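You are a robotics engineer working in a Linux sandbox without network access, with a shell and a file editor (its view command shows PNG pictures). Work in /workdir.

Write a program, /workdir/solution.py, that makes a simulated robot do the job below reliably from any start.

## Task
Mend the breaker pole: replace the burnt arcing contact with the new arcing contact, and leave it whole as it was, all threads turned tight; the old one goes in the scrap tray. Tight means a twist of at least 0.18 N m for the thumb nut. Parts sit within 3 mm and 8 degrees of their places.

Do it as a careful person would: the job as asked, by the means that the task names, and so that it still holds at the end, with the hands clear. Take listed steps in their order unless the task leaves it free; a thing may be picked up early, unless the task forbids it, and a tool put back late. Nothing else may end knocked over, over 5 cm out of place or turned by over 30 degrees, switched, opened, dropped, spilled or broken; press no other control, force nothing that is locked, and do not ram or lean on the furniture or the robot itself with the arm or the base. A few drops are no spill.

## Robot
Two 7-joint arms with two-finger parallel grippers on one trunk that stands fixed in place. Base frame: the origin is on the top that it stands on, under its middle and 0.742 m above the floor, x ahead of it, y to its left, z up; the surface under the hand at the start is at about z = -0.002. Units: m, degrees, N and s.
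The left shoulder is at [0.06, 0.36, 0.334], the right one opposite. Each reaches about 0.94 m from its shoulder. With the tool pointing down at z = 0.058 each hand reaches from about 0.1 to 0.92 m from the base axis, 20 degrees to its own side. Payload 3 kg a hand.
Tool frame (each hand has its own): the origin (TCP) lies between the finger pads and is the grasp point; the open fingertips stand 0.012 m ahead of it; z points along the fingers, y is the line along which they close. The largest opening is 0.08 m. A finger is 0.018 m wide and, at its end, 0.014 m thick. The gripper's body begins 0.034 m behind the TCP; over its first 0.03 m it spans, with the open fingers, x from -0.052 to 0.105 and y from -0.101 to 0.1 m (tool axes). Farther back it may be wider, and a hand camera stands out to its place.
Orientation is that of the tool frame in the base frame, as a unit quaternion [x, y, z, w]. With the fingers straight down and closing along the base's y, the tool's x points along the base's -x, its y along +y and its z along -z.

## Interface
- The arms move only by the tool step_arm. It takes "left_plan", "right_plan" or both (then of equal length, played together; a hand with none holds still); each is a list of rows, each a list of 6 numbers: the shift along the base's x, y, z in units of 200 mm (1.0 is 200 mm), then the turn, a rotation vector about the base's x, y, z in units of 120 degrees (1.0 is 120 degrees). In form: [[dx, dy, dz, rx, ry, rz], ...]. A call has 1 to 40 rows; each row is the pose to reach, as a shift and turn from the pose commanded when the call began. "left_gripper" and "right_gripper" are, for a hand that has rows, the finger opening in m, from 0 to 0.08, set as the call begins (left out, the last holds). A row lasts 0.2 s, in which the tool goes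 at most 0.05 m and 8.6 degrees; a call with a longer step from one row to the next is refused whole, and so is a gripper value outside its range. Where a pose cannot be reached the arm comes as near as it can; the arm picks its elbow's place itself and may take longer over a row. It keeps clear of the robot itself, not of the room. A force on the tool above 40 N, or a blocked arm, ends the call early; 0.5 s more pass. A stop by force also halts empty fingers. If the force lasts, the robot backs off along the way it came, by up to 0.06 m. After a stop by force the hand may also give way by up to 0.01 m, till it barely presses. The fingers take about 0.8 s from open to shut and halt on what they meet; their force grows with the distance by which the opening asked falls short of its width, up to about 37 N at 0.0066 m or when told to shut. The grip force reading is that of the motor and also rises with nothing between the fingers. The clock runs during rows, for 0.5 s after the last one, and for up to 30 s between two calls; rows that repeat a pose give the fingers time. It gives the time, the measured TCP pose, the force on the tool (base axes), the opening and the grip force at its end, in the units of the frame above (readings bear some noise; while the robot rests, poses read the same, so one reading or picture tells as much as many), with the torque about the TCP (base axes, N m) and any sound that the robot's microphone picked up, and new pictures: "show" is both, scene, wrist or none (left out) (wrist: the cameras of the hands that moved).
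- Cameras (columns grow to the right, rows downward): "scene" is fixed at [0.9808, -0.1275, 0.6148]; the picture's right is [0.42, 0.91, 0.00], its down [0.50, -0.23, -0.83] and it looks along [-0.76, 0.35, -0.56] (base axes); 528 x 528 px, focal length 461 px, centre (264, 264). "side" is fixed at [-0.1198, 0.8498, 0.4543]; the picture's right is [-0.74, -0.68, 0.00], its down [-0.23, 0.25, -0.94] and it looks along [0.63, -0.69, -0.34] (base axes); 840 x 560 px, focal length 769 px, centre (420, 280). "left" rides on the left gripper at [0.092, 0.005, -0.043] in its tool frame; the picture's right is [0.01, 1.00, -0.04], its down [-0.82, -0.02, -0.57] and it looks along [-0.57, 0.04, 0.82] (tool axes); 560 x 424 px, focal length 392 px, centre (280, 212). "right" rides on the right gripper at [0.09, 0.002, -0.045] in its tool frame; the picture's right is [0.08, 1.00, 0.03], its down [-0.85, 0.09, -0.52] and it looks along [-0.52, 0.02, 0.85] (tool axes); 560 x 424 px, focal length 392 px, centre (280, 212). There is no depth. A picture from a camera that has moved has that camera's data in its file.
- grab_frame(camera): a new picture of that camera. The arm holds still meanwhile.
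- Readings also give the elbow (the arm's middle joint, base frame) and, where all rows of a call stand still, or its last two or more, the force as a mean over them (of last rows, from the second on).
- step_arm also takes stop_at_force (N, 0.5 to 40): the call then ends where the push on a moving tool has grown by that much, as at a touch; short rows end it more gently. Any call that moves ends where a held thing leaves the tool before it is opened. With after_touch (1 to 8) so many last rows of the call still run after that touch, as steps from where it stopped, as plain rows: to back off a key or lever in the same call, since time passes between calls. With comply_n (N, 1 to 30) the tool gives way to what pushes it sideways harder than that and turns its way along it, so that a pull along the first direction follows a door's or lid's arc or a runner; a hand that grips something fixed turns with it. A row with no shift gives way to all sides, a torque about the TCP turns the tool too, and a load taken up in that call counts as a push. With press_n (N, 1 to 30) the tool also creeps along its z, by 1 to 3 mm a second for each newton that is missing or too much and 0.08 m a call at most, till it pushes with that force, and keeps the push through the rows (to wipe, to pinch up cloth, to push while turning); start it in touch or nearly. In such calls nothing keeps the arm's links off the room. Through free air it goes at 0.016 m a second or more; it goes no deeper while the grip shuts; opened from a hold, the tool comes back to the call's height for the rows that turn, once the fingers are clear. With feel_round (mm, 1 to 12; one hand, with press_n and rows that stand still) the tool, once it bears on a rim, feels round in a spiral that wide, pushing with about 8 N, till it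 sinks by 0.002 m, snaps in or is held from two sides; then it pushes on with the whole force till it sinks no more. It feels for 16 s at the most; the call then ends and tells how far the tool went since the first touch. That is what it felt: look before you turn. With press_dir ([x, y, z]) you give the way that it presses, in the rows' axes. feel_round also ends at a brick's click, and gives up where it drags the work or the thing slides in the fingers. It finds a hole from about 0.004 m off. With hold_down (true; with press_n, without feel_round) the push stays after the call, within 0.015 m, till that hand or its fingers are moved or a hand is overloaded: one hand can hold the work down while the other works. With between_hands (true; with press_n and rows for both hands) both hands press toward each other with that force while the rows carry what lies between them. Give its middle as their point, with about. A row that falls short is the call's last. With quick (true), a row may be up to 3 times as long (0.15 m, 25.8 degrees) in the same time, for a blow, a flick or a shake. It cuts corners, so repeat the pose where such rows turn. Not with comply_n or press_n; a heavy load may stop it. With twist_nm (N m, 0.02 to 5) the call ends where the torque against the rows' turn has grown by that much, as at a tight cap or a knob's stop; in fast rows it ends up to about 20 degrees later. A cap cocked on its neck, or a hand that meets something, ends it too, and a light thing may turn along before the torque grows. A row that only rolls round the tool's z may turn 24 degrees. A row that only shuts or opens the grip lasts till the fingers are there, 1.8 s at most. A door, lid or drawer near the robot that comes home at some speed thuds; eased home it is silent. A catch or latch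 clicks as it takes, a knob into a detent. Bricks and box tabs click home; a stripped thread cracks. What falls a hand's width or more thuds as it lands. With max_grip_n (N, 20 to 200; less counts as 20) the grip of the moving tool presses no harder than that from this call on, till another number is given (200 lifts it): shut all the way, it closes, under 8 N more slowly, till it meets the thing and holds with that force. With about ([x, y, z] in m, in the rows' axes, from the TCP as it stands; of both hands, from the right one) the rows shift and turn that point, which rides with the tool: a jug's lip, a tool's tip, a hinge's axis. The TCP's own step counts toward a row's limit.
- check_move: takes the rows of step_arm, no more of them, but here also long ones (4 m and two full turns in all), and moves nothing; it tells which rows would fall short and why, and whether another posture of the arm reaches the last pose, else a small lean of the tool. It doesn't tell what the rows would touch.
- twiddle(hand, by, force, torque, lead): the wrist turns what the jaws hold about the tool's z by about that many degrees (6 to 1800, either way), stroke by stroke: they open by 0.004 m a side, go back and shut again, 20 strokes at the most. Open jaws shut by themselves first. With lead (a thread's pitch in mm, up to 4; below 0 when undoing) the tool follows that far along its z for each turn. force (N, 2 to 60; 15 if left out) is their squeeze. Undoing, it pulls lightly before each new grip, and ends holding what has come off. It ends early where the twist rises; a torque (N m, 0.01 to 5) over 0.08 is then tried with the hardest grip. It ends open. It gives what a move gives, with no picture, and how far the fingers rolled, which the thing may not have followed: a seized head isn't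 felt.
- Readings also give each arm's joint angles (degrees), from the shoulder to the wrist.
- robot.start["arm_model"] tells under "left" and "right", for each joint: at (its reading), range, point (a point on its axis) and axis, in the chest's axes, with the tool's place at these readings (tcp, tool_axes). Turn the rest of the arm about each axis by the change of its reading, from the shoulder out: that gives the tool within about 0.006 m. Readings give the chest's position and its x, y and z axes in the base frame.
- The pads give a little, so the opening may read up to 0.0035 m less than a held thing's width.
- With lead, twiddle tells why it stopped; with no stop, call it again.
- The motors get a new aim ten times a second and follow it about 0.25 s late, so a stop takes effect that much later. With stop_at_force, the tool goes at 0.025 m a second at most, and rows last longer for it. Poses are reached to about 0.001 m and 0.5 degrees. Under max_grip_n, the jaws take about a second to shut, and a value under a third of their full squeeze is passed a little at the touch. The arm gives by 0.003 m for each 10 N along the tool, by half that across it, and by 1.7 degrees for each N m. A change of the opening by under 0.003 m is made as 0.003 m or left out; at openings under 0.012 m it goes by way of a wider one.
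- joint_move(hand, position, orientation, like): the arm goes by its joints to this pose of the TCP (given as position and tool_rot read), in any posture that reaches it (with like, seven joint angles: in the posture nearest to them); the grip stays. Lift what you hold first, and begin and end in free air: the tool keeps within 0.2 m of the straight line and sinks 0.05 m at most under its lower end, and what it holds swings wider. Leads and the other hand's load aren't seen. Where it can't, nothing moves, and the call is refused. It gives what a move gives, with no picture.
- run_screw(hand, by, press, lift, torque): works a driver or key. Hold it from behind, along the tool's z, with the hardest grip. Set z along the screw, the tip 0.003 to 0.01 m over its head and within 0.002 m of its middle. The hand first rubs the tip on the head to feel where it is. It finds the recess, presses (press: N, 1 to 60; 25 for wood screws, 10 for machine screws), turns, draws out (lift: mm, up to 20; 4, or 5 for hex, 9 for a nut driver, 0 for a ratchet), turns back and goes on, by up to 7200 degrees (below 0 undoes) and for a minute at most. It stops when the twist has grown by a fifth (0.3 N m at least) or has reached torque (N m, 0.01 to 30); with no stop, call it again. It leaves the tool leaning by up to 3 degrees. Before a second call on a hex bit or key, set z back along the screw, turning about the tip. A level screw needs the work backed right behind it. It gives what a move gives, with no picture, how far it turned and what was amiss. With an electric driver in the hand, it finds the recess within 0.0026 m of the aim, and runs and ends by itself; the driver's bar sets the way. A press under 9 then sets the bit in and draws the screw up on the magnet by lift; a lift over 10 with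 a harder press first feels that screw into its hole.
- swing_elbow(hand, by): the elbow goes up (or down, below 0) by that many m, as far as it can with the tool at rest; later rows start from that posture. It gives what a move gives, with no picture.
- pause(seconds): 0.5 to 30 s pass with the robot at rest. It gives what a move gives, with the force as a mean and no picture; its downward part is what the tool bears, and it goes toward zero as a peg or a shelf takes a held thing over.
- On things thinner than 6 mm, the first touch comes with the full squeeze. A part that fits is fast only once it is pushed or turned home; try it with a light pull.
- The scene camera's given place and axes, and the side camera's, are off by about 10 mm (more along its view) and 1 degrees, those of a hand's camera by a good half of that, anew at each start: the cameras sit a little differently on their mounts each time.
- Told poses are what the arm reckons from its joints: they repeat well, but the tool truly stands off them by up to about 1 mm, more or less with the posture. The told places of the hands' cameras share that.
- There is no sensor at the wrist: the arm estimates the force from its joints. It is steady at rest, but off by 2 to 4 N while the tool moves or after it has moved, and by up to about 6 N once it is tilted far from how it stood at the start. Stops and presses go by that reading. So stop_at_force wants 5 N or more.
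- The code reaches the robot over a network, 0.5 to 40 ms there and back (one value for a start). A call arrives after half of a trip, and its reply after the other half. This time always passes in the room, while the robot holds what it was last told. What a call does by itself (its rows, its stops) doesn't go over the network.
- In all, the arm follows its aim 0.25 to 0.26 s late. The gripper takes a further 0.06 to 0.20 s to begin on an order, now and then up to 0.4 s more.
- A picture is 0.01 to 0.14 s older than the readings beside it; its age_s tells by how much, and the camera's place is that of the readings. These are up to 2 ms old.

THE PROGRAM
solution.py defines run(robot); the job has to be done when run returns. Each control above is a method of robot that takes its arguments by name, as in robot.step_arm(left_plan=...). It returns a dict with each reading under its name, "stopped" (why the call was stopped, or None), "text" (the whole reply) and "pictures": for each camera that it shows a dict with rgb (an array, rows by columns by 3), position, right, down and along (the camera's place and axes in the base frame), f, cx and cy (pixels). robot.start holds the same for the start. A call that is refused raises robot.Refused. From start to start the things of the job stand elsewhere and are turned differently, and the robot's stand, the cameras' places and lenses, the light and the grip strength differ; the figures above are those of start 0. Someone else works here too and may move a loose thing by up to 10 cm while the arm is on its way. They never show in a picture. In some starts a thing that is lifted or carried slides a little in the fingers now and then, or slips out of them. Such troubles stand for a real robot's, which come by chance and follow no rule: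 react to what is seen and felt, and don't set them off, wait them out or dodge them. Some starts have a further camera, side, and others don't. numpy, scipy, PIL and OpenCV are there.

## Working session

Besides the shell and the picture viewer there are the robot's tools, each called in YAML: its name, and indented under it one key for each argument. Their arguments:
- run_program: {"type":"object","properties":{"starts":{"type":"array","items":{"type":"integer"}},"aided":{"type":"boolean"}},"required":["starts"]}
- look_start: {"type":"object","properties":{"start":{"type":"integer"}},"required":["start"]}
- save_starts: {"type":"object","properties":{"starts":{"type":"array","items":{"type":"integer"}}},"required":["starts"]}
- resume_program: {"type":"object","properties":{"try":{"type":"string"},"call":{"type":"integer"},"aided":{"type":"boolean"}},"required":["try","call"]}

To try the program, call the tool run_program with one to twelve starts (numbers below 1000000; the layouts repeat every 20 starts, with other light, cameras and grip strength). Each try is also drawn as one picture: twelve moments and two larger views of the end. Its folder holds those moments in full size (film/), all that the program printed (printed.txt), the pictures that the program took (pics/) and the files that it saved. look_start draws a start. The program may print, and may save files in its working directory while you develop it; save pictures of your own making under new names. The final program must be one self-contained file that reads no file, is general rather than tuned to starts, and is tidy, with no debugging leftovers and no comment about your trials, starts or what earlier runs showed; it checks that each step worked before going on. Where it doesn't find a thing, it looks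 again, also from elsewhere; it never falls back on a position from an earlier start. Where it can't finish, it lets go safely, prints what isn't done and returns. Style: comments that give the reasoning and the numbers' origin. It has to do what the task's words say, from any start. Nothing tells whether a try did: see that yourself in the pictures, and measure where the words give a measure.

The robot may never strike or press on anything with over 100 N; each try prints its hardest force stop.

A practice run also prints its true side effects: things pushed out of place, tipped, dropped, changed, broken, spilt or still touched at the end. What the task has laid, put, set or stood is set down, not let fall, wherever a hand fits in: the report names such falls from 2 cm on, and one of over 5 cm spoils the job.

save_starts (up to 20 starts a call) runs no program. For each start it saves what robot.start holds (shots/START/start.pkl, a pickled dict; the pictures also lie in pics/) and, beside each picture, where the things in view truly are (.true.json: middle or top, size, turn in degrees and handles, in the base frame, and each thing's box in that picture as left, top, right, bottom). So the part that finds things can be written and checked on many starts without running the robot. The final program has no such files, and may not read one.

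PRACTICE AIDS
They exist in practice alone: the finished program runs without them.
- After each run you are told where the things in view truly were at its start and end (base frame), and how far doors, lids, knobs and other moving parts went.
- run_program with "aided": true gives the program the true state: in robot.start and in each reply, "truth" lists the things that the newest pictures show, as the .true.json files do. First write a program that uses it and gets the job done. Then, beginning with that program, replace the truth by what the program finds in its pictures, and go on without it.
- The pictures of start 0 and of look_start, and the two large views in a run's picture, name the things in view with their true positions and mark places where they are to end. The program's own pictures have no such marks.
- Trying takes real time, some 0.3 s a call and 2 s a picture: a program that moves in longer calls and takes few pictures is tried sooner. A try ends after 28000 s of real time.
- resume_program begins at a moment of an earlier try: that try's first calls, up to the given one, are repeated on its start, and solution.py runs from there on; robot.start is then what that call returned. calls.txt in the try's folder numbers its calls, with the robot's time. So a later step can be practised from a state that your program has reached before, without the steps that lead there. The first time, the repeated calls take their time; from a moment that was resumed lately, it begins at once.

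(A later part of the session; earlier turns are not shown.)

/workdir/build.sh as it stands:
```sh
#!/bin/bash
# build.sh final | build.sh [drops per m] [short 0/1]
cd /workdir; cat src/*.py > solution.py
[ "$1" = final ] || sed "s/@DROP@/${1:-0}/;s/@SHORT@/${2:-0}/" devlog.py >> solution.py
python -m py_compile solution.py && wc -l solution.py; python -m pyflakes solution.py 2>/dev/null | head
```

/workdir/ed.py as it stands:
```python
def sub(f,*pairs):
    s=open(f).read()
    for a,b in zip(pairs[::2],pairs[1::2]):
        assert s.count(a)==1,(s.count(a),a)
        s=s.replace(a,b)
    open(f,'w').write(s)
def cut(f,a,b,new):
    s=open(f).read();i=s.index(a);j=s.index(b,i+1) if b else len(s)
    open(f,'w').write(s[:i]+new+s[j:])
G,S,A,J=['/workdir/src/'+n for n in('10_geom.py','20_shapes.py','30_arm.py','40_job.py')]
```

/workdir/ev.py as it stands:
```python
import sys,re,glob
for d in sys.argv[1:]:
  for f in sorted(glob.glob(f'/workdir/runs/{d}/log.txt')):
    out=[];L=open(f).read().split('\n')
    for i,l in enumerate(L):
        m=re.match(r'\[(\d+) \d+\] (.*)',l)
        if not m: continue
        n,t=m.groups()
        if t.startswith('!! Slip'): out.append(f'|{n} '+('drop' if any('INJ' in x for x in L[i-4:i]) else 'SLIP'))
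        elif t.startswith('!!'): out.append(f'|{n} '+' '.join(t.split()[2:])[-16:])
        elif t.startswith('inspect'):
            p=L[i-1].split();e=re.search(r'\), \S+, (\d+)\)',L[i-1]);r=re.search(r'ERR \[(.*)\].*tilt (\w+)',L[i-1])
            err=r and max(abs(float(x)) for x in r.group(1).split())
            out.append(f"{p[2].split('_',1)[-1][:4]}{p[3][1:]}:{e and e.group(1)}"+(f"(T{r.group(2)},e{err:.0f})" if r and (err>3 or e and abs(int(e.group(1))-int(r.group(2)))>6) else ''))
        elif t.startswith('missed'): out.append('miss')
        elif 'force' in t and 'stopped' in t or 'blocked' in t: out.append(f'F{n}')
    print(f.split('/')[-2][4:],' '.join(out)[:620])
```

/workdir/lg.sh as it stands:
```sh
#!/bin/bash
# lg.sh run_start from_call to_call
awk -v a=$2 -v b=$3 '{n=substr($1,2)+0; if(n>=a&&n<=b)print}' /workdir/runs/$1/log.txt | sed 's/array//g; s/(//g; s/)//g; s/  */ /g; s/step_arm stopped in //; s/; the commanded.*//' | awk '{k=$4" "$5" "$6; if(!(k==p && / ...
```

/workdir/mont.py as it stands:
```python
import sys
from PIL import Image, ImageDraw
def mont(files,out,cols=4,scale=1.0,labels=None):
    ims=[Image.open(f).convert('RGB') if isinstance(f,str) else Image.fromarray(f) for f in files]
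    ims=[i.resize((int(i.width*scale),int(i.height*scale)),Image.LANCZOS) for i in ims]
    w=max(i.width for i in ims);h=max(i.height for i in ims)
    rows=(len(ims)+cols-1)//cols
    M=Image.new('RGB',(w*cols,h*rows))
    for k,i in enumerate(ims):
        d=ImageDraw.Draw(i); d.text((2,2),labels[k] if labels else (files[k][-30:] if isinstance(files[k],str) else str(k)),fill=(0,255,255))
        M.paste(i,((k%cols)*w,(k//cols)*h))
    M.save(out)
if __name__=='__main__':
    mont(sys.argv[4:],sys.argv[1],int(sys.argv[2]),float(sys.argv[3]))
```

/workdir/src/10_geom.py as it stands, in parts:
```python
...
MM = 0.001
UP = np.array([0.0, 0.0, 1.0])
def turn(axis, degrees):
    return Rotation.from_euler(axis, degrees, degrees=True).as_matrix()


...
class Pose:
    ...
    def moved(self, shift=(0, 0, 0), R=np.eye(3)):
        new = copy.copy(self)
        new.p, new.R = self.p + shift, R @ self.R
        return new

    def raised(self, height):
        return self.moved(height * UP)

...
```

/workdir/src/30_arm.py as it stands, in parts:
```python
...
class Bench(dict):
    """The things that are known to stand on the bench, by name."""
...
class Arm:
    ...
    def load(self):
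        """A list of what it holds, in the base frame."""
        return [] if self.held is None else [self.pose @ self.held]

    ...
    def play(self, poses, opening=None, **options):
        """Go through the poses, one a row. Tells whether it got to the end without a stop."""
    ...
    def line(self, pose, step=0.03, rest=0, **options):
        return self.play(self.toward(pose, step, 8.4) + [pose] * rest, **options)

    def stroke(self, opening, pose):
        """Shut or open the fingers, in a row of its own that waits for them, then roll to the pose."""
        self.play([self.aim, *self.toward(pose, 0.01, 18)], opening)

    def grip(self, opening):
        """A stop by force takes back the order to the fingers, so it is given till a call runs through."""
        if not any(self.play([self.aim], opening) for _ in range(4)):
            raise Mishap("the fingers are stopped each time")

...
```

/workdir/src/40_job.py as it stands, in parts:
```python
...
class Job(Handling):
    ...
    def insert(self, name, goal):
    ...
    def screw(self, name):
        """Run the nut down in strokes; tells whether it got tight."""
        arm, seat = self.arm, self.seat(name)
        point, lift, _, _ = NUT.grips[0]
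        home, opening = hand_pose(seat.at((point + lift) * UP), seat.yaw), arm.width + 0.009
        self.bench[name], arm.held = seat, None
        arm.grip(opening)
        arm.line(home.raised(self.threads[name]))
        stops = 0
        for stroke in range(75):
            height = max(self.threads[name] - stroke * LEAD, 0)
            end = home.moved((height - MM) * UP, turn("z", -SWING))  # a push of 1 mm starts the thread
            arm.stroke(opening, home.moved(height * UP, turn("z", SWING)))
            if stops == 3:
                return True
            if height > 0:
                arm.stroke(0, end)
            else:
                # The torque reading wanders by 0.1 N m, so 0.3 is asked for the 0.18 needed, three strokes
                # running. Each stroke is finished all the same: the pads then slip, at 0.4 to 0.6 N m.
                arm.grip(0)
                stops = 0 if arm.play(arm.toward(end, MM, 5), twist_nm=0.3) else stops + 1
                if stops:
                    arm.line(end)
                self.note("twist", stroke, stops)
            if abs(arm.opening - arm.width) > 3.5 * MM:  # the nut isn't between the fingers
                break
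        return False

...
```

```bash
cd /workdir && for s in 38 35 34 22 30; do echo -n "$s: "; grep "torque grew\|twist [0-9]\|>> put_on .* nut" runs/020_start$s/log.txt | awk '{if($3=="twist"){if($5==0)printf ". "} else if($3=="step_arm")printf "r%s ", $7; else printf "| "}'; echo; done; tail -4 runs/020_start35/log.txt | cut -c1-150
```

```text
38: | . . . . r7 r3 r3 | . . . . . . . . r7 . . r10 . . r4 r8 r2 
35: | . . . . . . r4 . . . . r9 r3 r3 | . r5 r9 r2 
34: | r8 r5 r5 | r6 r7 r2 
22: | . . . r[-9.6, . . . r[-9.6, r[-9.6, r[-9.6, | . . . r[-9.6, r[-9.6, r[-9.6, 
30: | . . . . . . . . r11 r6 . r3 r3 r2 | . . . . . . . . . . r2 . r2 r9 r3 
[647 1078]     step_arm stopped in row 2 (left hand): the torque grew by the amount asked; the commanded pose is now the measured one
[648 1080] twist 40 3
[652 1084] 32_left_nut 1.00 (array([381.9,  53.2,  45. ]), -89.2, 0) 
[652 1084] home [ 0.06 -0.08 -0.59] True
```

```bash
cd /workdir && grep -n "twist [0-9]\|torque grew\|home" runs/020_start38/log.txt | sed -n 4,16p | cut -c1-110; grep "twist [0-9]\|torque grew\|home" runs/020_start35/log.txt | sed -n 10,23p | cut -c1-110; grep -h -A1 "thumb nut" runs/018_start*/printed.txt | head -3; cat src/10_geom.py src/20_shapes.py src/30_arm.py > solution.py; cat >> solution.py <<'E'

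def run(robot):
    b = Bench(); 
    arm = min((Arm(robot, n, b) for n in ("right", "left")), key=lambda a: a.pose.p[2])
    last = {}
    rd = arm.read
    def read(r): rd(r); last["r"] = r
    arm.read = read
    def nut():
        c = [x for x in last["r"].get("truth", []) if x["name"] == "thumb nut"]
        if not c: return None
        x = min(c, key=lambda x: np.linalg.norm(x["centre"] - arm.pose.p)); return round(x["yaw"])
    def st(): return "%.0f/%s/%.2f" % (arm.pose.yaw, nut(), last["r"][arm.name + "_wrist_torque"][2])
    a0 = arm.pose; op = arm.opening
    arm.play([arm.aim], show="both"); print("start", st(), op)
    for k in range(7):
        arm.grip(0); out = [st(), "g%.0f" % last["r"][arm.name + "_grip_force"]]
        for d in range(5, 51, 5):
            arm.play([a0.moved(-MM * UP * d / 50, turn("z", -d))]); out.append(st())
        arm.grip(op); out.append("open " + st())
        arm.line(a0); out.append(st())
        print(*out)
E
```

```text
92:[549 921] twist 43 0
93:[552 926] twist 44 0
94:[555 932] twist 45 0
95:[558 937] twist 46 0
96:[561 942]     step_arm stopped in row 7 (right hand): the torque grew by the amount asked; the commanded po
97:[562 943] twist 47 1
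98:[565 947]     step_arm stopped in row 3 (right hand): the torque grew by the amount asked; the commanded po
99:[566 949] twist 48 2
100:[569 952]     step_arm stopped in row 3 (right hand): the torque grew by the amount asked; the commanded p
101:[570 954] twist 49 3
103:[574 959] home [-0.15 -0.19  0.28] True
111:[671 1128] twist 33 0
112:[674 1134] twist 34 0
[505 851]     step_arm stopped in row 4 (right hand): the torque grew by the amount asked; the commanded pose 
[506 852] twist 33 1
[509 858] twist 34 0
[512 863] twist 35 0
[515 869] twist 36 0
[518 874] twist 37 0
[521 880]     step_arm stopped in row 9 (right hand): the torque grew by the amount asked; the commanded pose 
[522 881] twist 38 1
[525 885]     step_arm stopped in row 3 (right hand): the torque grew by the amount asked; the commanded pose 
[526 886] twist 39 2
[529 890]     step_arm stopped in row 3 (right hand): the torque grew by the amount asked; the commanded pose 
[530 891] twist 40 3
[534 896] home [ 0.24 -0.07 -0.03] True
[636 1062] twist 37 0
```

resume_program:
  try: "020_start38"
  call: 556
  aided: true

```text
start 38: the program ran to its end; ended at 1010 s after 92 calls; force stops 0; side effects: none; picture: runs/022_start38/film.png
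truly, at the start (base frame, m): arcing contact middle [0.223, 0.096, 0.017], turned -35.0 degrees; arc hood middle [0.365, 0.085, 0.076], turned -87.0 degrees; thumb nut middle [0.36, 0.154, 0.061], turned -114.0 degrees; thumb nut middle [0.369, 0.016, 0.059], turned 115.0 degrees; pole scrap top [0.405, -0.173, -0.003], turned -99.0 degrees; leaflet middle [0.595, 0.202, 0.126], turned -101.0 degrees; scrap tray middle [0.405, -0.173, 0.009], turned -99.0 degrees
truly, at the end (base frame, m): arcing contact middle [0.365, 0.086, 0.054], turned -87.0 degrees; arc hood middle [0.365, 0.085, 0.076], turned -87.0 degrees; thumb nut middle [0.2, -0.091, 0.001], turned 146.0 degrees; thumb nut middle [0.369, 0.016, 0.059], turned -58.0 degrees; leaflet middle [0.595, 0.202, 0.126], turned -101.0 degrees
start 118/21/-0.10 0.036
118/21/-0.08 g38 113/16/-0.14 108/11/-0.09 103/6/-0.04 98/1/-0.06 93/-4/-0.15 88/-9/-0.15 83/-14/-0.13 78/-19/-0.12 73/-24/-0.10 68/-29/-0.11 open 68/-29/-0.05 118/-29/-0.15
118/-29/-0.12 g38 113/-34/-0.10 108/-39/-0.08 103/-41/-0.08 98/-42/-0.18 94/-42/0.04 88/-46/-0.03 84/-49/0.26 79/-52/0.30 74/-52/0.19 69/-53/0.13 open 68/-53/-0.13 119/-53/-0.20
118/-53/-0.21 g38 114/-53/-0.07 109/-53/0.14 104/-53/0.21 99/-53/0.01 93/-53/0.05 88/-53/-0.02 83/-53/0.01 79/-53/0.36 74/-54/0.14 69/-54/0.21 open 68/-54/-0.06 118/-54/-0.08
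118/-54/0.03 g38 113/-54/-0.05 109/-54/0.28 104/-54/0.20 99/-54/0.16 93/-54/0.09 88/-54/-0.04 83/-54/-0.13 79/-55/0.17 74/-55/0.13 69/-55/0.22 open 68/-55/-0.08 118/-55/-0.19
118/-55/-0.15 g38 113/-55/-0.16 109/-55/0.11 104/-55/0.17 99/-55/0.16 93/-56/-0.01 88/-56/-0.04 83/-56/-0.25 79/-56/0.16 74/-56/0.34 69/-56/0.20 open 68/-56/-0.08 118/-56/-0.12
118/-56/-0.11 g38 113/-56/-0.21 109/-56/0.12 104/-56/0.30 99/-57/0.21 94/-57/0.12 89/-57/0.06 83/-57/-0.04 79/-57/0.11 74/-57/0.40 69/-57/0.12 open 68/-57/-0.08 118/-57/-0.03
118/-57/-0.09 g38 113/-57/-0.01 109/-57/0.13 104/-57/0.40 99/-58/0.17 94/-58/0.01 88/-58/0.03 83/-58/0.04 78/-58/-0.01 74/-58/0.29 69/-58/0.01 open 68/-58/-0.19 118/-58/-0.08
```

```bash
cd /workdir && cat src/10_geom.py src/20_shapes.py src/30_arm.py > solution.py; cat >> solution.py <<'E'

def run(robot):
    b = Bench(); 
    arm = min((Arm(robot, n, b) for n in ("right", "left")), key=lambda a: a.pose.p[2])
    last = {}
    rd = arm.read
    def read(r): rd(r); last["r"] = r
    arm.read = read
    F = open("log.txt", "w")
    def nut():
        c = [x for x in last["r"].get("truth", []) if x["name"] == "thumb nut"]
        x = min(c, key=lambda x: np.linalg.norm(x["centre"] - arm.pose.p)); return "%d/%.1f" % (round(x["yaw"]), x["centre"][2] * 1e3)
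    a0 = arm.pose; op = arm.opening; L = 50 / 360 * MM
    arm.play([arm.aim], show="both"); print([x for x in last["r"]["truth"] if x["name"] in ("arc hood", "thumb nut")])
    for k in range(4):
        arm.stroke(0, a0.moved(-MM * UP, turn("z", -50))); arm.stroke(op, a0)
    print("tight", nut())
    for n in (50, 53):
        out = []
        for k in range(n):
            arm.stroke(op, a0.moved(k * L * UP, turn("z", -50))); out.append(nut())
            if k == 0:
                arm.grip(0); o = []
                for d in range(0, 50, 3):
                    arm.play([a0.moved(R=turn("z", d - 50))]); o.append("%s:%.2f" % (nut().split("/")[0], last["r"][arm.name + "_wrist_torque"][2]))
                print("undo", *o)
            arm.stroke(0, a0.moved(k * L * UP))
        print("off", *out, file=F); out = []
        for k in range(n, -14, -1):
            h = max(k, 0) * L
            arm.stroke(op, a0.raised(h)); out.append(nut())
            arm.stroke(0, a0.moved((h - MM) * UP, turn("z", -50)))
        print("on", *out, file=F); print("tight", out[-8:])
    arm.grip(op); F.close()
E
python - <<'E'
import json,glob
for f in glob.glob('/workdir/shots/18/pics/*scene*.true.json')[:1]:
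    print([x for x in (lambda d: d if isinstance(d,list) else d.get('things',d))(json.load(open(f))) if x['name'] in ('arc hood','thumb nut')])
E
```

```text
[{'name': 'arc hood', 'centre': [0.365, 0.085, 0.076], 'size': [0.163, 0.055, 0.065], 'yaw': -87.0, 'tilt': 0, 'foot_top_z': [0.044, 0.109], 'box': [246, 269, 324, 333]}, {'name': 'thumb nut', 'centre': [0.36, 0.154, 0.061], 'size': [0.027, 0.027, 0.016], 'yaw': -114.0, 'tilt': 0, 'foot_top_z': [0.053, 0.069], 'box': [249, 275, 263, 289]}, {'name': 'thumb nut', 'centre': [0.369, 0.016, 0.059], 'size': [0.027, 0.027, 0.016], 'yaw': 115.0, 'tilt': 0, 'foot_top_z': [0.051, 0.067], 'box': [306, 312, 321, 327]}]
```

resume_program:
  try: "020_start38"
  call: 556
  aided: true

```text
start 38: the program ran to its end; ended at 1717 s after 514 calls; force stops 0; side effects: none; picture: runs/023_start38/film.png
truly, at the start (base frame, m): arcing contact middle [0.223, 0.096, 0.017], turned -35.0 degrees; arc hood middle [0.365, 0.085, 0.076], turned -87.0 degrees; thumb nut middle [0.36, 0.154, 0.061], turned -114.0 degrees; thumb nut middle [0.369, 0.016, 0.059], turned 115.0 degrees; pole scrap top [0.405, -0.173, -0.003], turned -99.0 degrees; leaflet middle [0.595, 0.202, 0.126], turned -101.0 degrees; scrap tray middle [0.405, -0.173, 0.009], turned -99.0 degrees
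truly, at the end (base frame, m): arc hood middle [0.365, 0.085, 0.076], turned -87.0 degrees; thumb nut middle [0.2, -0.091, 0.001], turned 146.0 degrees; thumb nut middle [0.369, 0.016, 0.059], turned -76.0 degrees; scrap tray middle [0.405, -0.173, 0.009], turned -99.0 degrees; leaflet middle [0.595, 0.202, 0.126], turned -101.0 degrees
[{'name': 'arc hood', 'centre': [0.365, 0.085, 0.076], 'size': [0.163, 0.055, 0.065], 'yaw': -87.0, 'tilt': 0, 'foot_top_z': [0.044, 0.109]}, {'name': 'thumb nut', 'centre': [0.2, -0.091, 0.001], 'size': [0.027, 0.027, 0.016], 'yaw': 146.0, 'tilt': 0, 'foot_top_z': [-0.007, 0.009]}, {'name': 'thumb nut', 'centre': [0.369, 0.016, 0.059], 'size': [0.027, 0.027, 0.016], 'yaw': 21.0, 'tilt': 0, 'foot_top_z': [0.051, 0.067]}]
tight -54/59.0
undo -54:-0.26 -54:-0.24 -54:-0.18 -54:-0.06 -54:-0.28 -54:-0.40 -52:-0.33 -49:-0.40 -46:-0.30 -43:-0.26 -40:-0.24 -36:-0.20 -33:-0.19 -30:-0.08 -27:-0.08 -24:-0.12 -21:-0.05
tight ['39/59.0', '38/59.0', '38/59.0', '38/59.0', '38/59.0', '38/59.0', '38/59.0', '37/59.0']
undo 37:-0.08 37:-0.09 37:-0.14 37:-0.14 37:-0.07 38:-0.39 38:-0.59 40:-0.41 43:-0.33 46:-0.36 50:-0.25 52:-0.22 56:-0.09 59:-0.10 62:-0.06 65:-0.12 68:-0.13
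tight ['-75/59.0', '-75/59.0', '-75/59.0', '-75/59.0', '-75/59.0', '-76/59.0', '-76/59.0', '-76/59.0']
```

```bash
cd /workdir && cat > /tmp/e.py <<'E'
import sys; sys.path.insert(0,'/workdir')
from ed import *
sub(J,'''        stops = 0
        for stroke in range(75):''','''        stops = 0
        for stroke in range(85):''','stops == 3','stops == 4','three strokes','four strokes')
E
python /tmp/e.py
./build.sh 1.2 1
```

```text
1569 solution.py
```

run_program:
  starts: [0,1,2,3,9,10,12,14,15,17,18,19]
  aided: true

```text
start 0: the program ran to its end; ended at 1652 s after 1083 calls; force stops 0; side effects: none; picture: runs/024_start0/film.png
truly, at the start (base frame, m): arcing contact middle [0.266, 0.347, 0.022], turned 10.0 degrees; arc hood middle [0.341, 0.145, 0.079], turned -88.0 degrees; thumb nut middle [0.339, 0.212, 0.062], turned -88.0 degrees; thumb nut middle [0.344, 0.077, 0.062], turned -88.0 degrees; pole scrap top [0.372, -0.115, 0.002], turned -105.0 degrees; leaflet middle [0.625, 0.045, 0.124], turned -80.0 degrees; scrap tray middle [0.372, -0.115, 0.013], turned -105.0 degrees
truly, at the end (base frame, m): arcing contact middle [0.342, 0.146, 0.057], turned -88.0 degrees; arc hood middle [0.2, 0.0, 0.03], turned -88.0 degrees; contact keeper middle [0.342, 0.145, 0.054], turned -88.0 degrees; thumb nut middle [0.411, 0.39, 0.006], turned -34.0 degrees; thumb nut middle [0.411, -0.33, 0.006], turned -39.0 degrees; burnt arcing contact middle [0.371, -0.115, 0.025], turned -105.0 degrees; pole scrap top [0.372, -0.115, 0.002], turned -105.0 degrees
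Stopped: it slipped out of the fingers. Not done: put on the keeper; put on the hood; put on the right nut; put on the left nut
calls 1083 clock 1652 pics 116 real 1860 cpu 122

start 1: the program ran to its end; ended at 1557 s after 1026 calls; force stops 9, the hardest at 151 N; side effects: none; picture: runs/024_start1/film.png
truly, at the start (base frame, m): arcing contact middle [0.267, 0.182, 0.023], turned -28.0 degrees; arc hood middle [0.27, -0.001, 0.086], turned -83.0 degrees; thumb nut middle [0.261, 0.072, 0.069], turned 65.0 degrees; thumb nut middle [0.278, -0.074, 0.067], turned -83.0 degrees; pole scrap top [0.335, -0.281, 0.001], turned -87.0 degrees; leaflet middle [0.537, -0.021, 0.123], turned -67.0 degrees
truly, at the end (base frame, m): arcing contact middle [0.269, 0.0, 0.062], turned -83.0 degrees; arc hood middle [0.27, 0.0, 0.086], turned -83.0 degrees; thumb nut middle [0.508, 0.258, 0.006], turned 132.0 degrees; thumb nut middle [0.278, -0.074, 0.073], turned -23.0 degrees; burnt arcing contact middle [0.335, -0.281, 0.027], turned -87.0 degrees; pole scrap top [0.335, -0.281, 0.001], turned -87.0 degrees
Stopped: it slipped out of the fingers. Not done: put on the left nut
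calls 1026 clock 1557 pics 103 real 1753 cpu 169

start 2: the program ran to its end; ended at 841 s after 516 calls; force stops 0; side effects: none; picture: runs/024_start2/film.png
truly, at the start (base frame, m): arcing contact middle [0.327, 0.151, 0.013], turned 95.0 degrees; arc hood middle [0.269, -0.043, 0.069], turned -96.0 degrees; thumb nut middle [0.276, 0.023, 0.053], turned -5.0 degrees; thumb nut middle [0.263, -0.108, 0.054], turned -124.0 degrees; pole scrap top [0.275, -0.296, -0.006], turned -92.0 degrees; leaflet middle [0.537, -0.103, 0.13], turned -102.0 degrees
truly, at the end (base frame, m): arcing contact middle [0.27, -0.043, 0.048], turned 84.0 degrees; arc hood middle [0.27, -0.042, 0.069], turned -96.0 degrees; thumb nut middle [0.276, 0.023, 0.058], turned 47.0 degrees; thumb nut middle [0.263, -0.108, 0.058], turned 79.0 degrees; burnt arcing contact middle [0.284, -0.297, 0.017], turned -92.0 degrees; pole scrap top [0.275, -0.296, -0.006], turned -92.0 degrees
calls 516 clock 841 pics 50 real 944 cpu 69

start 3: the program ran to its end; ended at 935 s after 583 calls; force stops 0; side effects: none; picture: runs/024_start3/film.png
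truly, at the start (base frame, m): arcing contact middle [0.334, 0.329, 0.016], turned -150.0 degrees; arc hood middle [0.358, 0.011, 0.073], turned -94.0 degrees; thumb nut middle [0.362, 0.078, 0.057], turned -94.0 degrees; thumb nut middle [0.354, -0.056, 0.057], turned -94.0 degrees; pole scrap top [0.348, -0.266, -0.004], turned -83.0 degrees; leaflet middle [0.626, -0.086, 0.122], turned -88.0 degrees; scrap tray middle [0.348, -0.266, 0.008], turned -83.0 degrees
truly, at the end (base frame, m): arcing contact middle [0.358, 0.012, 0.052], turned 87.0 degrees; arc hood middle [0.358, 0.012, 0.073], turned -94.0 degrees; thumb nut middle [0.362, 0.078, 0.062], turned -55.0 degrees; thumb nut middle [0.354, -0.056, 0.062], turned -84.0 degrees; burnt arcing contact middle [0.348, -0.267, 0.02], turned -83.0 degrees; pole scrap top [0.348, -0.266, -0.004], turned -83.0 degrees
calls 583 clock 935 pics 56 real 1060 cpu 81

start 9: the program ran to its end; ended at 1569 s after 819 calls; force stops 2, the hardest at 174 N; side effects: none; picture: runs/024_start9/film.png
truly, at the start (base frame, m): arcing contact middle [0.273, 0.198, 0.024], turned 60.0 degrees; arc hood middle [0.311, 0.066, 0.085], turned -84.0 degrees; thumb nut middle [0.303, 0.138, 0.067], turned -84.0 degrees; thumb nut middle [0.319, -0.005, 0.067], turned -84.0 degrees; pole scrap top [0.364, -0.225, 0.002], turned -74.0 degrees; leaflet middle [0.568, 0.024, 0.136], turned -88.0 degrees
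truly, at the end (base frame, m): arcing contact middle [0.273, 0.198, 0.024], turned 60.0 degrees; arc hood middle [0.444, -0.297, 0.032], turned -139.0 degrees; contact keeper middle [0.311, 0.066, 0.059], turned -84.0 degrees; thumb nut middle [0.411, 0.39, 0.007], turned 66.0 degrees; thumb nut middle [0.399, -0.378, 0.007], turned 72.0 degrees; burnt arcing contact middle [0.311, 0.066, 0.062], turned -84.0 degrees; pole scrap top [0.364, -0.225, 0.002], turned -74.0 degrees
Stopped: the hood can't be found. Not done: take off the hood; take off the keeper; scrap the burnt contact; put on the new contact; put on the keeper; put on the hood; put on the right nut; put on the left nut
calls 819 clock 1569 pics 110 real 1931 cpu 489

start 10: the program ran to its end; ended at 1123 s after 677 calls; force stops 1, the hardest at 50 N; side effects: none; picture: runs/024_start10/film.png
truly, at the start (base frame, m): arcing contact middle [0.133, 0.054, 0.021], turned 46.0 degrees; arc hood middle [0.285, 0.085, 0.075], turned -87.0 degrees; thumb nut middle [0.282, 0.149, 0.061], turned 9.0 degrees; thumb nut middle [0.288, 0.021, 0.06], turned -32.0 degrees; pole scrap top [0.333, -0.171, 0.002], turned -89.0 degrees; leaflet middle [0.517, 0.11, 0.122], turned -85.0 degrees; scrap tray middle [0.333, -0.171, 0.013], turned -89.0 degrees
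truly, at the end (base frame, m): arcing contact middle [0.285, 0.085, 0.055], turned -87.0 degrees; arc hood middle [0.332, -0.031, 0.03], turned 153.0 degrees; contact keeper middle [0.285, 0.085, 0.052], turned 93.0 degrees; thumb nut middle [0.411, 0.42, 0.006], turned -44.0 degrees; thumb nut middle [0.53, -0.24, 0.006], turned -46.0 degrees; burnt arcing contact middle [0.342, -0.18, 0.024], turned -89.0 degrees; pole scrap top [0.332, -0.181, 0.002], turned -93.0 degrees
Stopped: the hood can't be found. Not done: put on the hood; put on the right nut; put on the left nut
calls 677 clock 1123 pics 74 real 1381 cpu 184

start 12: the program ran to its end; ended at 1014 s after 645 calls; force stops 0; side effects: none; picture: runs/024_start12/film.png
truly, at the start (base frame, m): arcing contact middle [0.34, 0.353, 0.02], turned -152.0 degrees; arc hood middle [0.372, 0.161, 0.076], turned -86.0 degrees; thumb nut middle [0.367, 0.227, 0.06], turned -86.0 degrees; thumb nut middle [0.377, 0.096, 0.061], turned -59.0 degrees; pole scrap top [0.429, -0.113, 0.001], turned -67.0 degrees; scrap tray middle [0.429, -0.113, 0.012], turned -67.0 degrees; leaflet middle [0.627, 0.249, 0.13], turned -73.0 degrees
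truly, at the end (base frame, m): arcing contact middle [0.372, 0.162, 0.055], turned 94.0 degrees; arc hood middle [0.372, 0.161, 0.076], turned -86.0 degrees; thumb nut middle [0.367, 0.227, 0.065], turned -157.0 degrees; thumb nut middle [0.377, 0.096, 0.065], turned -139.0 degrees; burnt arcing contact middle [0.426, -0.115, 0.024], turned -71.0 degrees; pole scrap top [0.429, -0.113, 0.001], turned -67.0 degrees
calls 645 clock 1014 pics 65 real 1143 cpu 106

start 14: the program ran to its end; ended at 1068 s after 667 calls; force stops 0; side effects: none; picture: runs/024_start14/film.png
truly, at the start (base frame, m): arcing contact middle [0.23, 0.137, 0.019], turned -32.0 degrees; arc hood middle [0.321, -0.059, 0.073], turned -94.0 degrees; thumb nut middle [0.325, 0.005, 0.057], turned -94.0 degrees; thumb nut middle [0.317, -0.122, 0.057], turned -94.0 degrees; pole scrap top [0.337, -0.306, 0.0], turned -89.0 degrees; leaflet middle [0.54, 0.012, 0.128], turned -81.0 degrees; scrap tray middle [0.337, -0.306, 0.012], turned -89.0 degrees
truly, at the end (base frame, m): arcing contact middle [0.321, -0.059, 0.053], turned -94.0 degrees; arc hood middle [0.321, -0.058, 0.073], turned -93.0 degrees; thumb nut middle [0.325, 0.005, 0.063], turned -23.0 degrees; thumb nut middle [0.317, -0.122, 0.063], turned -59.0 degrees; burnt arcing contact middle [0.337, -0.309, 0.023], turned -89.0 degrees; pole scrap top [0.337, -0.306, 0.0], turned -89.0 degrees
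calls 667 clock 1068 pics 63 real 1197 cpu 82

start 15: the program ran to its end; ended at 1070 s after 659 calls; force stops 0; side effects: none; picture: runs/024_start15/film.png
truly, at the start (base frame, m): arcing contact middle [0.243, 0.155, 0.014], turned -62.0 degrees; arc hood middle [0.383, -0.013, 0.07], turned -89.0 degrees; thumb nut middle [0.382, 0.053, 0.053], turned -89.0 degrees; thumb nut middle [0.384, -0.079, 0.055], turned 89.0 degrees; pole scrap top [0.389, -0.28, -0.006], turned -90.0 degrees; leaflet middle [0.608, 0.067, 0.124], turned -81.0 degrees; scrap tray middle [0.389, -0.28, 0.006], turned -90.0 degrees
truly, at the end (base frame, m): arcing contact middle [0.383, -0.013, 0.048], turned -89.0 degrees; arc hood middle [0.504, -0.101, 0.03], turned -120.0 degrees; contact keeper middle [0.383, -0.013, 0.046], turned -89.0 degrees; thumb nut middle [0.2, -0.031, -0.002], turned 13.0 degrees; thumb nut middle [0.335, 0.247, -0.002], turned 54.0 degrees; burnt arcing contact middle [0.39, -0.28, 0.018], turned -90.0 degrees; pole scrap top [0.389, -0.28, -0.006], turned -90.0 degrees
Stopped: the hood can't be found. Not done: put on the hood; put on the right nut; put on the left nut
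calls 659 clock 1070 pics 74 real 1239 cpu 173

start 17: the program ran to its end; ended at 1173 s after 690 calls; force stops 0; side effects: none; picture: runs/024_start17/film.png
truly, at the start (base frame, m): arcing contact middle [0.238, 0.348, 0.013], turned -102.0 degrees; arc hood middle [0.37, 0.1, 0.069], turned -84.0 degrees; thumb nut middle [0.363, 0.165, 0.053], turned 157.0 degrees; thumb nut middle [0.376, 0.035, 0.054], turned 38.0 degrees; pole scrap top [0.432, -0.154, -0.006], turned -93.0 degrees; leaflet middle [0.594, 0.21, 0.13], turned -103.0 degrees; scrap tray middle [0.432, -0.154, 0.005], turned -93.0 degrees
truly, at the end (base frame, m): arcing contact middle [0.37, 0.1, 0.048], turned 96.0 degrees; arc hood middle [0.385, 0.0, 0.062], turned -109.0 degrees; contact keeper middle [0.37, 0.1, 0.045], turned -84.0 degrees; thumb nut middle [0.294, 0.107, -0.002], turned -64.0 degrees; thumb nut middle [0.249, -0.013, -0.002], turned -70.0 degrees; burnt arcing contact middle [0.432, -0.156, 0.017], turned -93.0 degrees; pole scrap top [0.432, -0.154, -0.006], turned -93.0 degrees
Stopped: the hood can't be found. Not done: put on the hood; put on the right nut; put on the left nut
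calls 690 clock 1173 pics 75 real 1414 cpu 215

start 18: the program ran to its end; ended at 1595 s after 1038 calls; force stops 0; side effects: none; picture: runs/024_start18/film.png
truly, at the start (base frame, m): arcing contact middle [0.223, 0.096, 0.017], turned -35.0 degrees; arc hood middle [0.365, 0.085, 0.076], turned -87.0 degrees; thumb nut middle [0.36, 0.154, 0.061], turned -114.0 degrees; thumb nut middle [0.369, 0.016, 0.059], turned 115.0 degrees; pole scrap top [0.405, -0.173, -0.003], turned -99.0 degrees; leaflet middle [0.595, 0.202, 0.126], turned -101.0 degrees
truly, at the end (base frame, m): 
Stopped: the fingers didn't close on it. Not done: put on the right nut; put on the left nut
calls 1038 clock 1595 pics 112 real 1756 cpu 199

start 19: the program ran to its end; ended at 1553 s after 986 calls; force stops 0; side effects: none; picture: runs/024_start19/film.png
truly, at the start (base frame, m): arcing contact middle [0.357, 0.135, 0.021], turned -176.0 degrees; arc hood middle [0.309, -0.016, 0.078], turned -89.0 degrees; thumb nut middle [0.308, 0.051, 0.063], turned -131.0 degrees; thumb nut middle [0.31, -0.084, 0.061], turned -89.0 degrees; pole scrap top [0.358, -0.277, 0.001], turned -86.0 degrees; leaflet middle [0.543, -0.091, 0.125], turned -75.0 degrees; scrap tray middle [0.358, -0.277, 0.012], turned -86.0 degrees
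truly, at the end (base frame, m): 
Stopped: it slipped out of the fingers. Not done: put on the keeper; put on the hood; put on the right nut; put on the left nut
calls 986 clock 1553 pics 97 real 1717 cpu 106
```

```bash
cd /workdir; python ev.py '024_*'
```

```text
start0 |307 drop righ.91:0 |363 drop keep.98:0 |419 drop new_.93:96 |460 drop new_.88:96 new_.88:0 |556 drop keep.00:0(T180,e0) |736 drop keep.96:0 keep.96:0(T180,e1) keep.97:0 keep.94:0 keep.94:0 |983 drop keep.92:0(T180,e1) keep.98:0
start1 |147 drop left.99:0 |390 drop new_.90:98 |426 dn't close on it |440 n; nothing moved |454 n; nothing moved new_.87:98 F492 |492 idn't get across F500 new_.89:0 miss |601 the fingers' way keep.99:0 |686 drop righ.91:0 |749 drop left.81:90 |788 drop left.98:180 |877 drop left.96:180 |930 dn't close on it left.95:180 F964 |964 idn't get across F967 F982 |982 idn't get across F985 |985 idn't get across F988 |988 idn't get across F991 |991 idn't get across left.90:0 |1022 drop
start10 new_.62:96(T0,e211) new_.00:0 |354 drop hood.84:90 F395 hood.99:0 |434 drop keep.99:0 |495 drop new_.95:0 miss |587 drop hood.40:94(T177,e118) hood.30:45(T177,e161) |673 d can't be found
start12 |180 drop left.88:22(T0,e2) |294 drop righ.95:0 |401 drop new_.93:0 |455 n't where it was keep.00:0 |571 n't where it was left.85:0 |601 drop left.95:0
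start14 |187 drop left.90:3 |362 SLIP keep.99:0 miss |513 dn't close on it righ.93:0 |551 drop righ.98:0 |591 drop righ.97:0 miss
start15 |254 drop righ.99:0 |291 drop hood.00:0 |325 drop keep.93:0 |359 drop keep.94:0 |393 drop keep.98:0 |532 drop hood.37:120(T152,e62) hood.46:120(T152,e142) hood.45:120(T152,e214) hood.41:45(T152,e510) |655 d can't be found
start17 |189 drop left.87:0 |312 drop righ.95:0 |371 drop keep.00:0 |431 drop new_.98:0 |521 drop hood.77:0 |556 drop hood.52:120(T38,e79) hood.42:45(T38,e284) hood.43:90(T38,e61) hood.43:120(T38,e135) hood.44:118(T38,e165) |687 d can't be found
start18 |166 drop left.90:0 |296 drop righ.99:0 |451 drop keep.00:0 |484 drop keep.92:0 |519 drop keep.00:0 |611 drop righ.99:180 |652 drop righ.97:180 |737 drop righ.00:180 |783 drop righ.96:180 |887 dn't close on it righ.99:180 |939 dn't close on it righ.98:180 |993 dn't close on it righ.97:180
start19 |169 drop left.98:0 |306 drop righ.00:0 |341 drop righ.98:0 |490 drop new_.90:0 |550 drop keep.00:0(T180,e0) |848 drop keep.94:0(T180,e2) |902 drop keep.94:0 |936 drop keep.92:0(T180,e1)
start2 |173 drop left.90:0 |281 drop righ.90:0
start3 |341 drop burn.94:0 |446 drop hood.90:0 miss |534 drop left.92:0
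start9 |279 drop righ.97:0 |314 drop hood.98:90 |347 drop hood.00:90 |380 drop hood.41:90(T180,e82) hood.47:120(T180,e59) hood.38:120(T180,e370) hood.51:120(T180,e77) hood.46:120(T180,e119) hood.31:68(T180,e466) F526 |526 idn't get across hood.33:68(T180,e58) hood.50:120(T180,e27) hood.46:68(T180,e352) hood.46:121(T180,e56) hood.34:45(T180,e485) F661 |661 idn't get across hood.35:68(T180,e60) hood.48:120(T180,e27) hood.44:92(T180,e58) hood.51:120(T180,e68) hood.35:45(T180,e483) hood.27:120(T180,e895) |815 d can't be found
```

```bash
cd /workdir && for s in 1 9 10; do echo == $s; grep -n "passed its limit" runs/024_start$s/log.txt | cut -c1-140; done
```

```text
== 1
112:[492 761]     step_arm stopped in row 15 (left hand): the force on the tool passed its limit at 151 N (the readings are from after the s
118:[500 768]     step_arm stopped in row 3 (left hand): the force on the tool passed its limit at 40 N (the readings are from after the sto
296:[964 1482]     step_arm stopped in row 5 (left hand): the force on the tool passed its limit at 76 N (the readings are from after the st
299:[967 1484]     step_arm stopped in row 1 (left hand): the force on the tool passed its limit at 45 N (the readings are from after the st
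309:[982 1498]     step_arm stopped in row 2 (left hand): the force on the tool passed its limit at 40 N (the readings are from after the st
312:[985 1500]     step_arm stopped in row 2 (left hand): the force on the tool passed its limit at 40 N (the readings are from after the st
315:[988 1502]     step_arm stopped in row 4 (left hand): the force on the tool passed its limit at 40 N (the readings are from after the st
318:[991 1504]     step_arm stopped in row 3 (left hand): the force on the tool passed its limit at 40 N (the readings are from after the st
== 9
103:[526 962]     step_arm stopped in row 15 (left hand): the force on the tool passed its limit at 174 N (the readings are from after the s
135:[661 1240]     step_arm stopped in row 14 (left hand): the force on the tool passed its limit at 68 N (the readings are from after the s
== 10
61:[395 696]     step_arm stopped in row 1 (right hand): the force on the tool passed its limit at 50 N (the readings are from after the sto
```

```bash
cd /workdir && ./lg.sh 024_start1 388 525 210; echo ......; ./lg.sh 024_start1 895 995 170
```

```text
[388 659] carry z0.122 op 17.4 grip 29 ERR [0.4 0.7 0.2] yaw 0.1 tilt 0 tool [0.8 0. 0.2]
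[390 659] INJECTED DROP [268. 113. 92.]
[390 661] carry z0.133 op 37.4 grip 0 ERR [ 13.8 -89.6 107.7] yaw 56.5 tilt 97 tool [-58.2 69.6 107.6]
[390 661] !! Slip it slipped out of the fingers
[391 662] >> hunt new contact
[408 678] 23_new_contact 0.90 [251.8, 131.7, 11.7], -7.6, 98 ERR [ 0.2 0.3 -0.9] yaw 0.4 tilt 97 inspect
[408 678] inspect 4.7s True
[408 678] >> put_on new contact
[413 693] plan 0.8s new contact left 'take yaw -98 tilt 0', 'put', [548., 364., 24.], -98, 0, 0.016
[419 702] 26_new_contact 0.94 [252. , 131.4, 12.3], 172.8, 98 ERR [ 0.2 -0. -0.4] yaw 0.8 tilt 97
[420 705] step_arm left hand out of reach, approached as far as the arm can: row 5 row 5: the arm would meet the robot's body; short by 0.005 m and 0.0 degrees
[421 705] step_arm left hand out of reach, approached as far as the arm can: row 1 row 1: joint 4 at its end 1 is at the shoulder; short by 0.021 m and 0.0 degrees
[422 706] step_arm left hand out of reach, approached as far as the arm can: row 1 row 1: joint 4 at its end 1 is at the shoulder; short by 0.022 m and 0.0 degrees
[423 707] step_arm left hand out of reach, approached as far as the arm can: row 1 row 1: joint 4 at its end 1 is at the shoulder; short by 0.022 m and 0.0 degrees
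[424 708] step_arm left hand out of reach, approached as far as the arm can: row 1 row 1: joint 4 at its end 1 is at the shoulder; short by 0.022 m and 0.0 degrees
[426 710] !! Mishap the fingers didn't close on it
[426 710] >> hunt new contact
[439 712] step_arm left hand out of reach, approached as far as the arm can: row 1 row 1: joint 4 at its end 1 is at the shoulder; short by 0.016 m and 0.0 degrees
[440 712] REFUSED step_arm row 1 steps farther than a row can; nothing moved
[440 712] !! Mishap a move was refused: row 1 steps farther than a row can; nothing moved
[440 712] >> hunt new contact
[453 715] step_arm left hand out of reach, approached as far as the arm can: row 1 row 1: joint 4 at its end 1 is at the shoulder; short by 0.016 m and 0.0 degrees
[454 715] REFUSED step_arm row 1 steps farther than a row can; nothing moved
[454 715] !! Mishap a move was refused: row 1 steps farther than a row can; nothing moved
[454 715] >> hunt new contact
[478 737] 27_new_contact 0.87 [251.6, 131.5, 12.3], -7.5, 98 ERR [-0. 0.1 -0.4] yaw 0.5 tilt 97 inspect
[478 737] inspect 5.0s True
[478 737] >> put_on new contact
[479 737] plan 0.6s new contact left 'take yaw -98 tilt 20', 'put', [552., 395., 23.], -98, 20, 0.016
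[486 749] 30_new_contact 0.93 [251.8, 131.4, 12.3], 172.5, 98 ERR [ 0.2 -0.1 -0.4] yaw 0.5 tilt 97
[490 755] plan 0.1s new contact left 'take yaw -97 tilt 20', 'put', [552., 396., 23.], -97, 20, 0.016
[491 757] carry z0.103 op 10.6 grip 29 ERR [-0.6 -0.3 0.2] yaw -2.2 tilt 97 tool [0.3 0.6 0.3]
[492 761] row 15 left hand: the force on the tool passed its limit at 151 N the readings are from after the stop
[492 761] !! Mishap the left arm didn't get across
[493 761] plan 0.0s new contact left 'take yaw -97 tilt 20', 'put', [552., 396., 23.], -97, 20, 0.016
[498 766] 31_held 0.74 [541. , 354.6, 90.9], 178.6, 96 ERR [-0. 0.2 1. ] yaw -2.4 tilt 97 [ 0.24 -0.89 1.55] 0.74 [ 0.24 -0.89 1.55]
[498 766] bare 171 0
[499 767] row 3 left hand: touch
[500 768] row 3 left hand: the force on the tool passed its limit at 40 N the readings are from after the stop
[501 770] row 5 left hand: touch
[501 770] down [-3.9 -2.91 71.28]
[502 770] plan 0.0s new contact left 'take yaw -99 tilt 20', 'put', [452., 445., 23.], -99, 20, 0.016
[507 775] 32_held 0.58 [446.1, 407.4, 93. ], -168.6, 96 ERR [0.2 0.9 0.1] yaw -1.6 tilt 96 [ 0.27 -0.65 1.42] 0.58 [ 0.27 -0.65 1.42]
[507 775] bare 148 0
[509 783] row 13 left hand: touch
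[509 783] down [-0.19 0.44 0.16]
[512 786] 33_new_contact 0.80 [447.6, 407.2, 12.5], -171.6, 98 ERR [ 0.4 -0.2 -0.1] yaw 17.4 tilt 97
[512 786] >> put_on new contact
[513 786] plan 0.9s new contact left 'take yaw -99 tilt 20', 'put', [ 400., -123., 39.], -101, 64, 0.016
[518 794] 34_new_contact 0.79 [447.2, 407.5, 12.5], -171.4, 98 ERR [-0.1 0. -0.1] yaw 17.6 tilt 97
[525 802] plan 0.3s new contact left 'take yaw -99 tilt 20', 'put', [501., 283., 39.], 79, 64, 0.016
......
[895 1377] 74_left_nut 0.96 [350.6, 379.9, 14.5], -3.2, 180 ERR [ 0.6 -0.1 -0.1] yaw -2.2 tilt 180 inspect
[895 1377] inspect 3.6s True
[895 1377] >> put_on left nut
[896 1377] plan 2.6s left nut left 'take yaw -33 tilt 0', 'put', [450., 380., 11.], 12, 0, 0.016
[903 1393] 77_left_nut 0.94 [350.6, 380.1, 14.5], -43.2, 180 ERR [ 0.6 0.1 -0.1] yaw -42.2 tilt 180
[907 1399] plan 0.1s left nut left 'take yaw -33 tilt 0', 'put', [450., 380., 11.], -78, 0, 0.016
[908 1402] carry z0.091 op 28.6 grip 28 ERR [ 0.2 0.1 -0.2] yaw -32.4 tilt 180 tool [ 0.1 -0.2 -0.2]
[912 1405] 78_held 0.91 [449.8, 379.7, 94.1], -78.6, 179 ERR [ 0.8 -0.2 0.5] yaw -32.6 tilt 180 [-0.39 -0.21 0.65] 0.91 [-0.39 -0.21 0.65]
[912 1405] bare 204 0
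[914 1413] row 12 left hand: touch
[914 1413] down [ 0.19 -0.19 -0.33]
[917 1416] 79_left_nut 0.89 [450. , 379.6, 14.6], -68.4, 180 
[917 1416] >> put_on left nut
[918 1416] plan 2.6s left nut left 'take yaw -78 tilt 20', 'put', [544., 415., 19.], -116, 52, 0.016
[923 1424] 80_left_nut 0.91 [450.1, 379.5, 14.6], -68.4, 180 
[930 1435] !! Mishap the fingers didn't close on it
[930 1435] >> hunt left nut
[947 1453] 81_left_nut 0.95 [449.8, 379.6, 14.5], 0.3, 180 inspect
[947 1453] inspect 3.3s True
[947 1453] >> put_on left nut
[948 1453] plan 2.7s left nut left 'take yaw 90 tilt 47', 'put', [550., 373., 15.], 90, 25, 0.016
[955 1469] 84_left_nut 1.00 [449.9, 379.6, 14.5], -98.8, 180 
[962 1478] plan 0.1s left nut left 'take yaw 90 tilt 47', 'put', [550., 380., 13.], 90, 47, 0.016
[963 1480] carry z0.093 op 27.9 grip 29 ERR [0.2 0. 0.3] yaw -42.9 tilt 180 tool [-0.2 0.2 0.2]
[964 1482] row 5 left hand: the force on the tool passed its limit at 76 N the readings are from after the stop
[964 1482] !! Mishap the left arm didn't get across
[965 1482] plan 0.0s left nut left 'take yaw 90 tilt 47', 'put', [550., 380., 13.], 90, 47, 0.016
[967 1484] row 1 left hand: the force on the tool passed its limit at 45 N the readings are from after the stop
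[967 1484] carry z0.088 op 27.9 grip 29 ERR [0.8 0.4 0.6] yaw -42.8 tilt 177 tool [-0.1 0.8 0.6]
[968 1484] plan 0.0s left nut left 'take yaw 92 tilt 46', 'put', [550., 380., 14.], 92, 46, 0.016
[973 1489] 85_held 0.92 [542.2, 375.8, 91.8], -86.8, 175 ERR [-0.1 0.1 0.1] yaw -42.8 tilt 175 [ 0.08 -0.16 -0.27] 0.92 [ 0.08 -0.16 -0.27]
[973 1489] bare 21 0
[974 1491] row 3 left hand: touch
[974 1491] carry z0.089 op 27.9 grip 29 ERR [0.1 0.4 0.3] yaw -43.6 tilt 173 tool [0.1 0.2 0.5]
[976 1491] INJECTED DROP [545. 378. 84.]
[976 1493] carry z0.085 op 48.0 grip 0 ERR [34.8 -1.1 71.2] yaw 53.4 tilt 3 tool [-49.5 42.1 45.4]
[977 1494] >> hunt left nut
[982 1498] row 2 left hand: the force on the tool passed its limit at 40 N the readings are from after the stop
[982 1498] !! Mishap the left arm didn't get across
[982 1498] >> hunt left nut
[985 1500] row 2 left hand: the force on the tool passed its limit at 40 N the readings are from after the stop
[985 1500] !! Mishap the left arm didn't get across
[985 1500] >> hunt left nut
[988 1502] row 4 left hand: the force on the tool passed its limit at 40 N the readings are from after the stop
[988 1502] !! Mishap the left arm didn't get across
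[988 1502] >> hunt left nut
[991 1504] row 3 left hand: the force on the tool passed its limit at 40 N the readings are from after the stop
[991 1504] !! Mishap the left arm didn't get across
[991 1504] >> hunt left nut
```

```bash
cd /workdir && ./lg.sh 024_start9 505 530 200; ./lg.sh 024_start9 650 663 200;  ./lg.sh 024_start10 372 400 200; ls runs/024_start9/film runs/024_start1/film; sed -n 520,528p runs/024_start9/calls.txt
```

```text
[507 930] 41_hood 0.09 [622.6, 438. , 27.2], -59.3, 90 ERR [195.9 705.7 -4.8] yaw -10.3 tilt 180 wide
[512 936] 42_hood 0.43 [ 4.6, 292. , 38.7], -119.1, 90 ERR [-455.9 559.3 6.7] yaw -70.1 tilt 180 wide
[517 943] 43_hood 0.50 [670. , 718.8, 27.2], 167.2, 90 ERR [ 192.8 1023.3 -4.8] yaw 36.2 tilt 180 wide
[526 962] row 15 left hand: the force on the tool passed its limit at 174 N the readings are from after the stop
[526 962] !! Mishap the left arm didn't get across
[526 962] >> hunt hood
[654 1224] 67_hood 0.57 [669.3, 727. , 27.2], 163.9, 90 ERR [ 192.6 1033.4 -4.8] yaw 32.9 tilt 180 wide
[661 1240] row 14 left hand: the force on the tool passed its limit at 68 N the readings are from after the stop
[661 1240] !! Mishap the left arm didn't get across
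[661 1240] >> hunt hood
[372 641] 15_hood 0.84 [ 367.2, -166.7, 33.3], 178.6, 90 ERR [-0.1 0.1 0. ] yaw -0.4 tilt 91 inspect
[372 641] inspect 8.4s True
[372 641] >> take_off hood
[373 641] plan 0.7s hood right 'take yaw -1 tilt 13', 'put', [ 402., -422., 50.], -58, 63, 0.016
[381 667] 18_hood 0.60 [ 367.2, -166.7, 33.3], -1.5, 90 ERR [-0. 0.1 0. ] yaw -0.5 tilt 91
[388 676] plan 0.1s hood right 'take yaw -1 tilt 13', 'put', [ 402., -423., 51.], -58, 63, 0.016
[389 681] carry z0.118 op 56.7 grip 45 ERR [-0.2 -1.3 -0.8] yaw 0.6 tilt 91 tool [-0.1 1.5 -0.5]
[390 685] carry z0.131 op 56.7 grip 45 ERR [-1. -0.1 0.3] yaw -0.1 tilt 28 tool [-0.5 0.9 -0.2]
[392 686] 19_held 0.27 [ 412.2, -433.3, 95.6], -58.0, 28 ERR [-0.6 -1.8 2.3] yaw 0.0 tilt 28 [ 1.74 -2.2 -0.5 ] 0.27 [ 1.74 -2.2 -0.5 ]
[392 686] bare 0 0
[394 694] row 14 right hand: touch
[394 694] down [ 0.42 0.55 -0.44]
[395 696] row 1 right hand: the force on the tool passed its limit at 50 N the readings are from after the stop
[397 698] >> hunt hood
runs/024_start1/film:
00_0s.png
01_56s.png
02_102s.png
03_173s.png
04_242s.png
05_374s.png
06_518s.png
07_762s.png
08_892s.png
09_1099s.png
10_1288s.png
11_1557s.png

runs/024_start9/film:
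00_0s.png
01_55s.png
02_102s.png
03_171s.png
04_239s.png
05_372s.png
06_513s.png
07_749s.png
08_879s.png
09_1100s.png
10_1295s.png
11_1569s.png
520 954.3 s step_arm
521 955.5 s step_arm
522 955.6 s check_move
523 956.4 s step_arm
524 957.5 s step_arm
525 958.3 s step_arm
526 961.8 s step_arm
527 962.1 s check_move
528 963.1 s step_arm
```

```bash
cd /workdir && ls shots/1/pics shots/9/pics | grep png; python mont.py /tmp/m.png 3 0.8 runs/024_start1/film/07_762s.png runs/024_start1/31_held.png runs/024_start1/32_held.png runs/024_start1/85_held.png runs/024_start9/43_hood.png runs/024_start9/film/00_0s.png
```

```text
000_left.png
000_right.png
000_scene.png
000_side.png
000_left.png
000_right.png
000_scene.png
000_side.png
```

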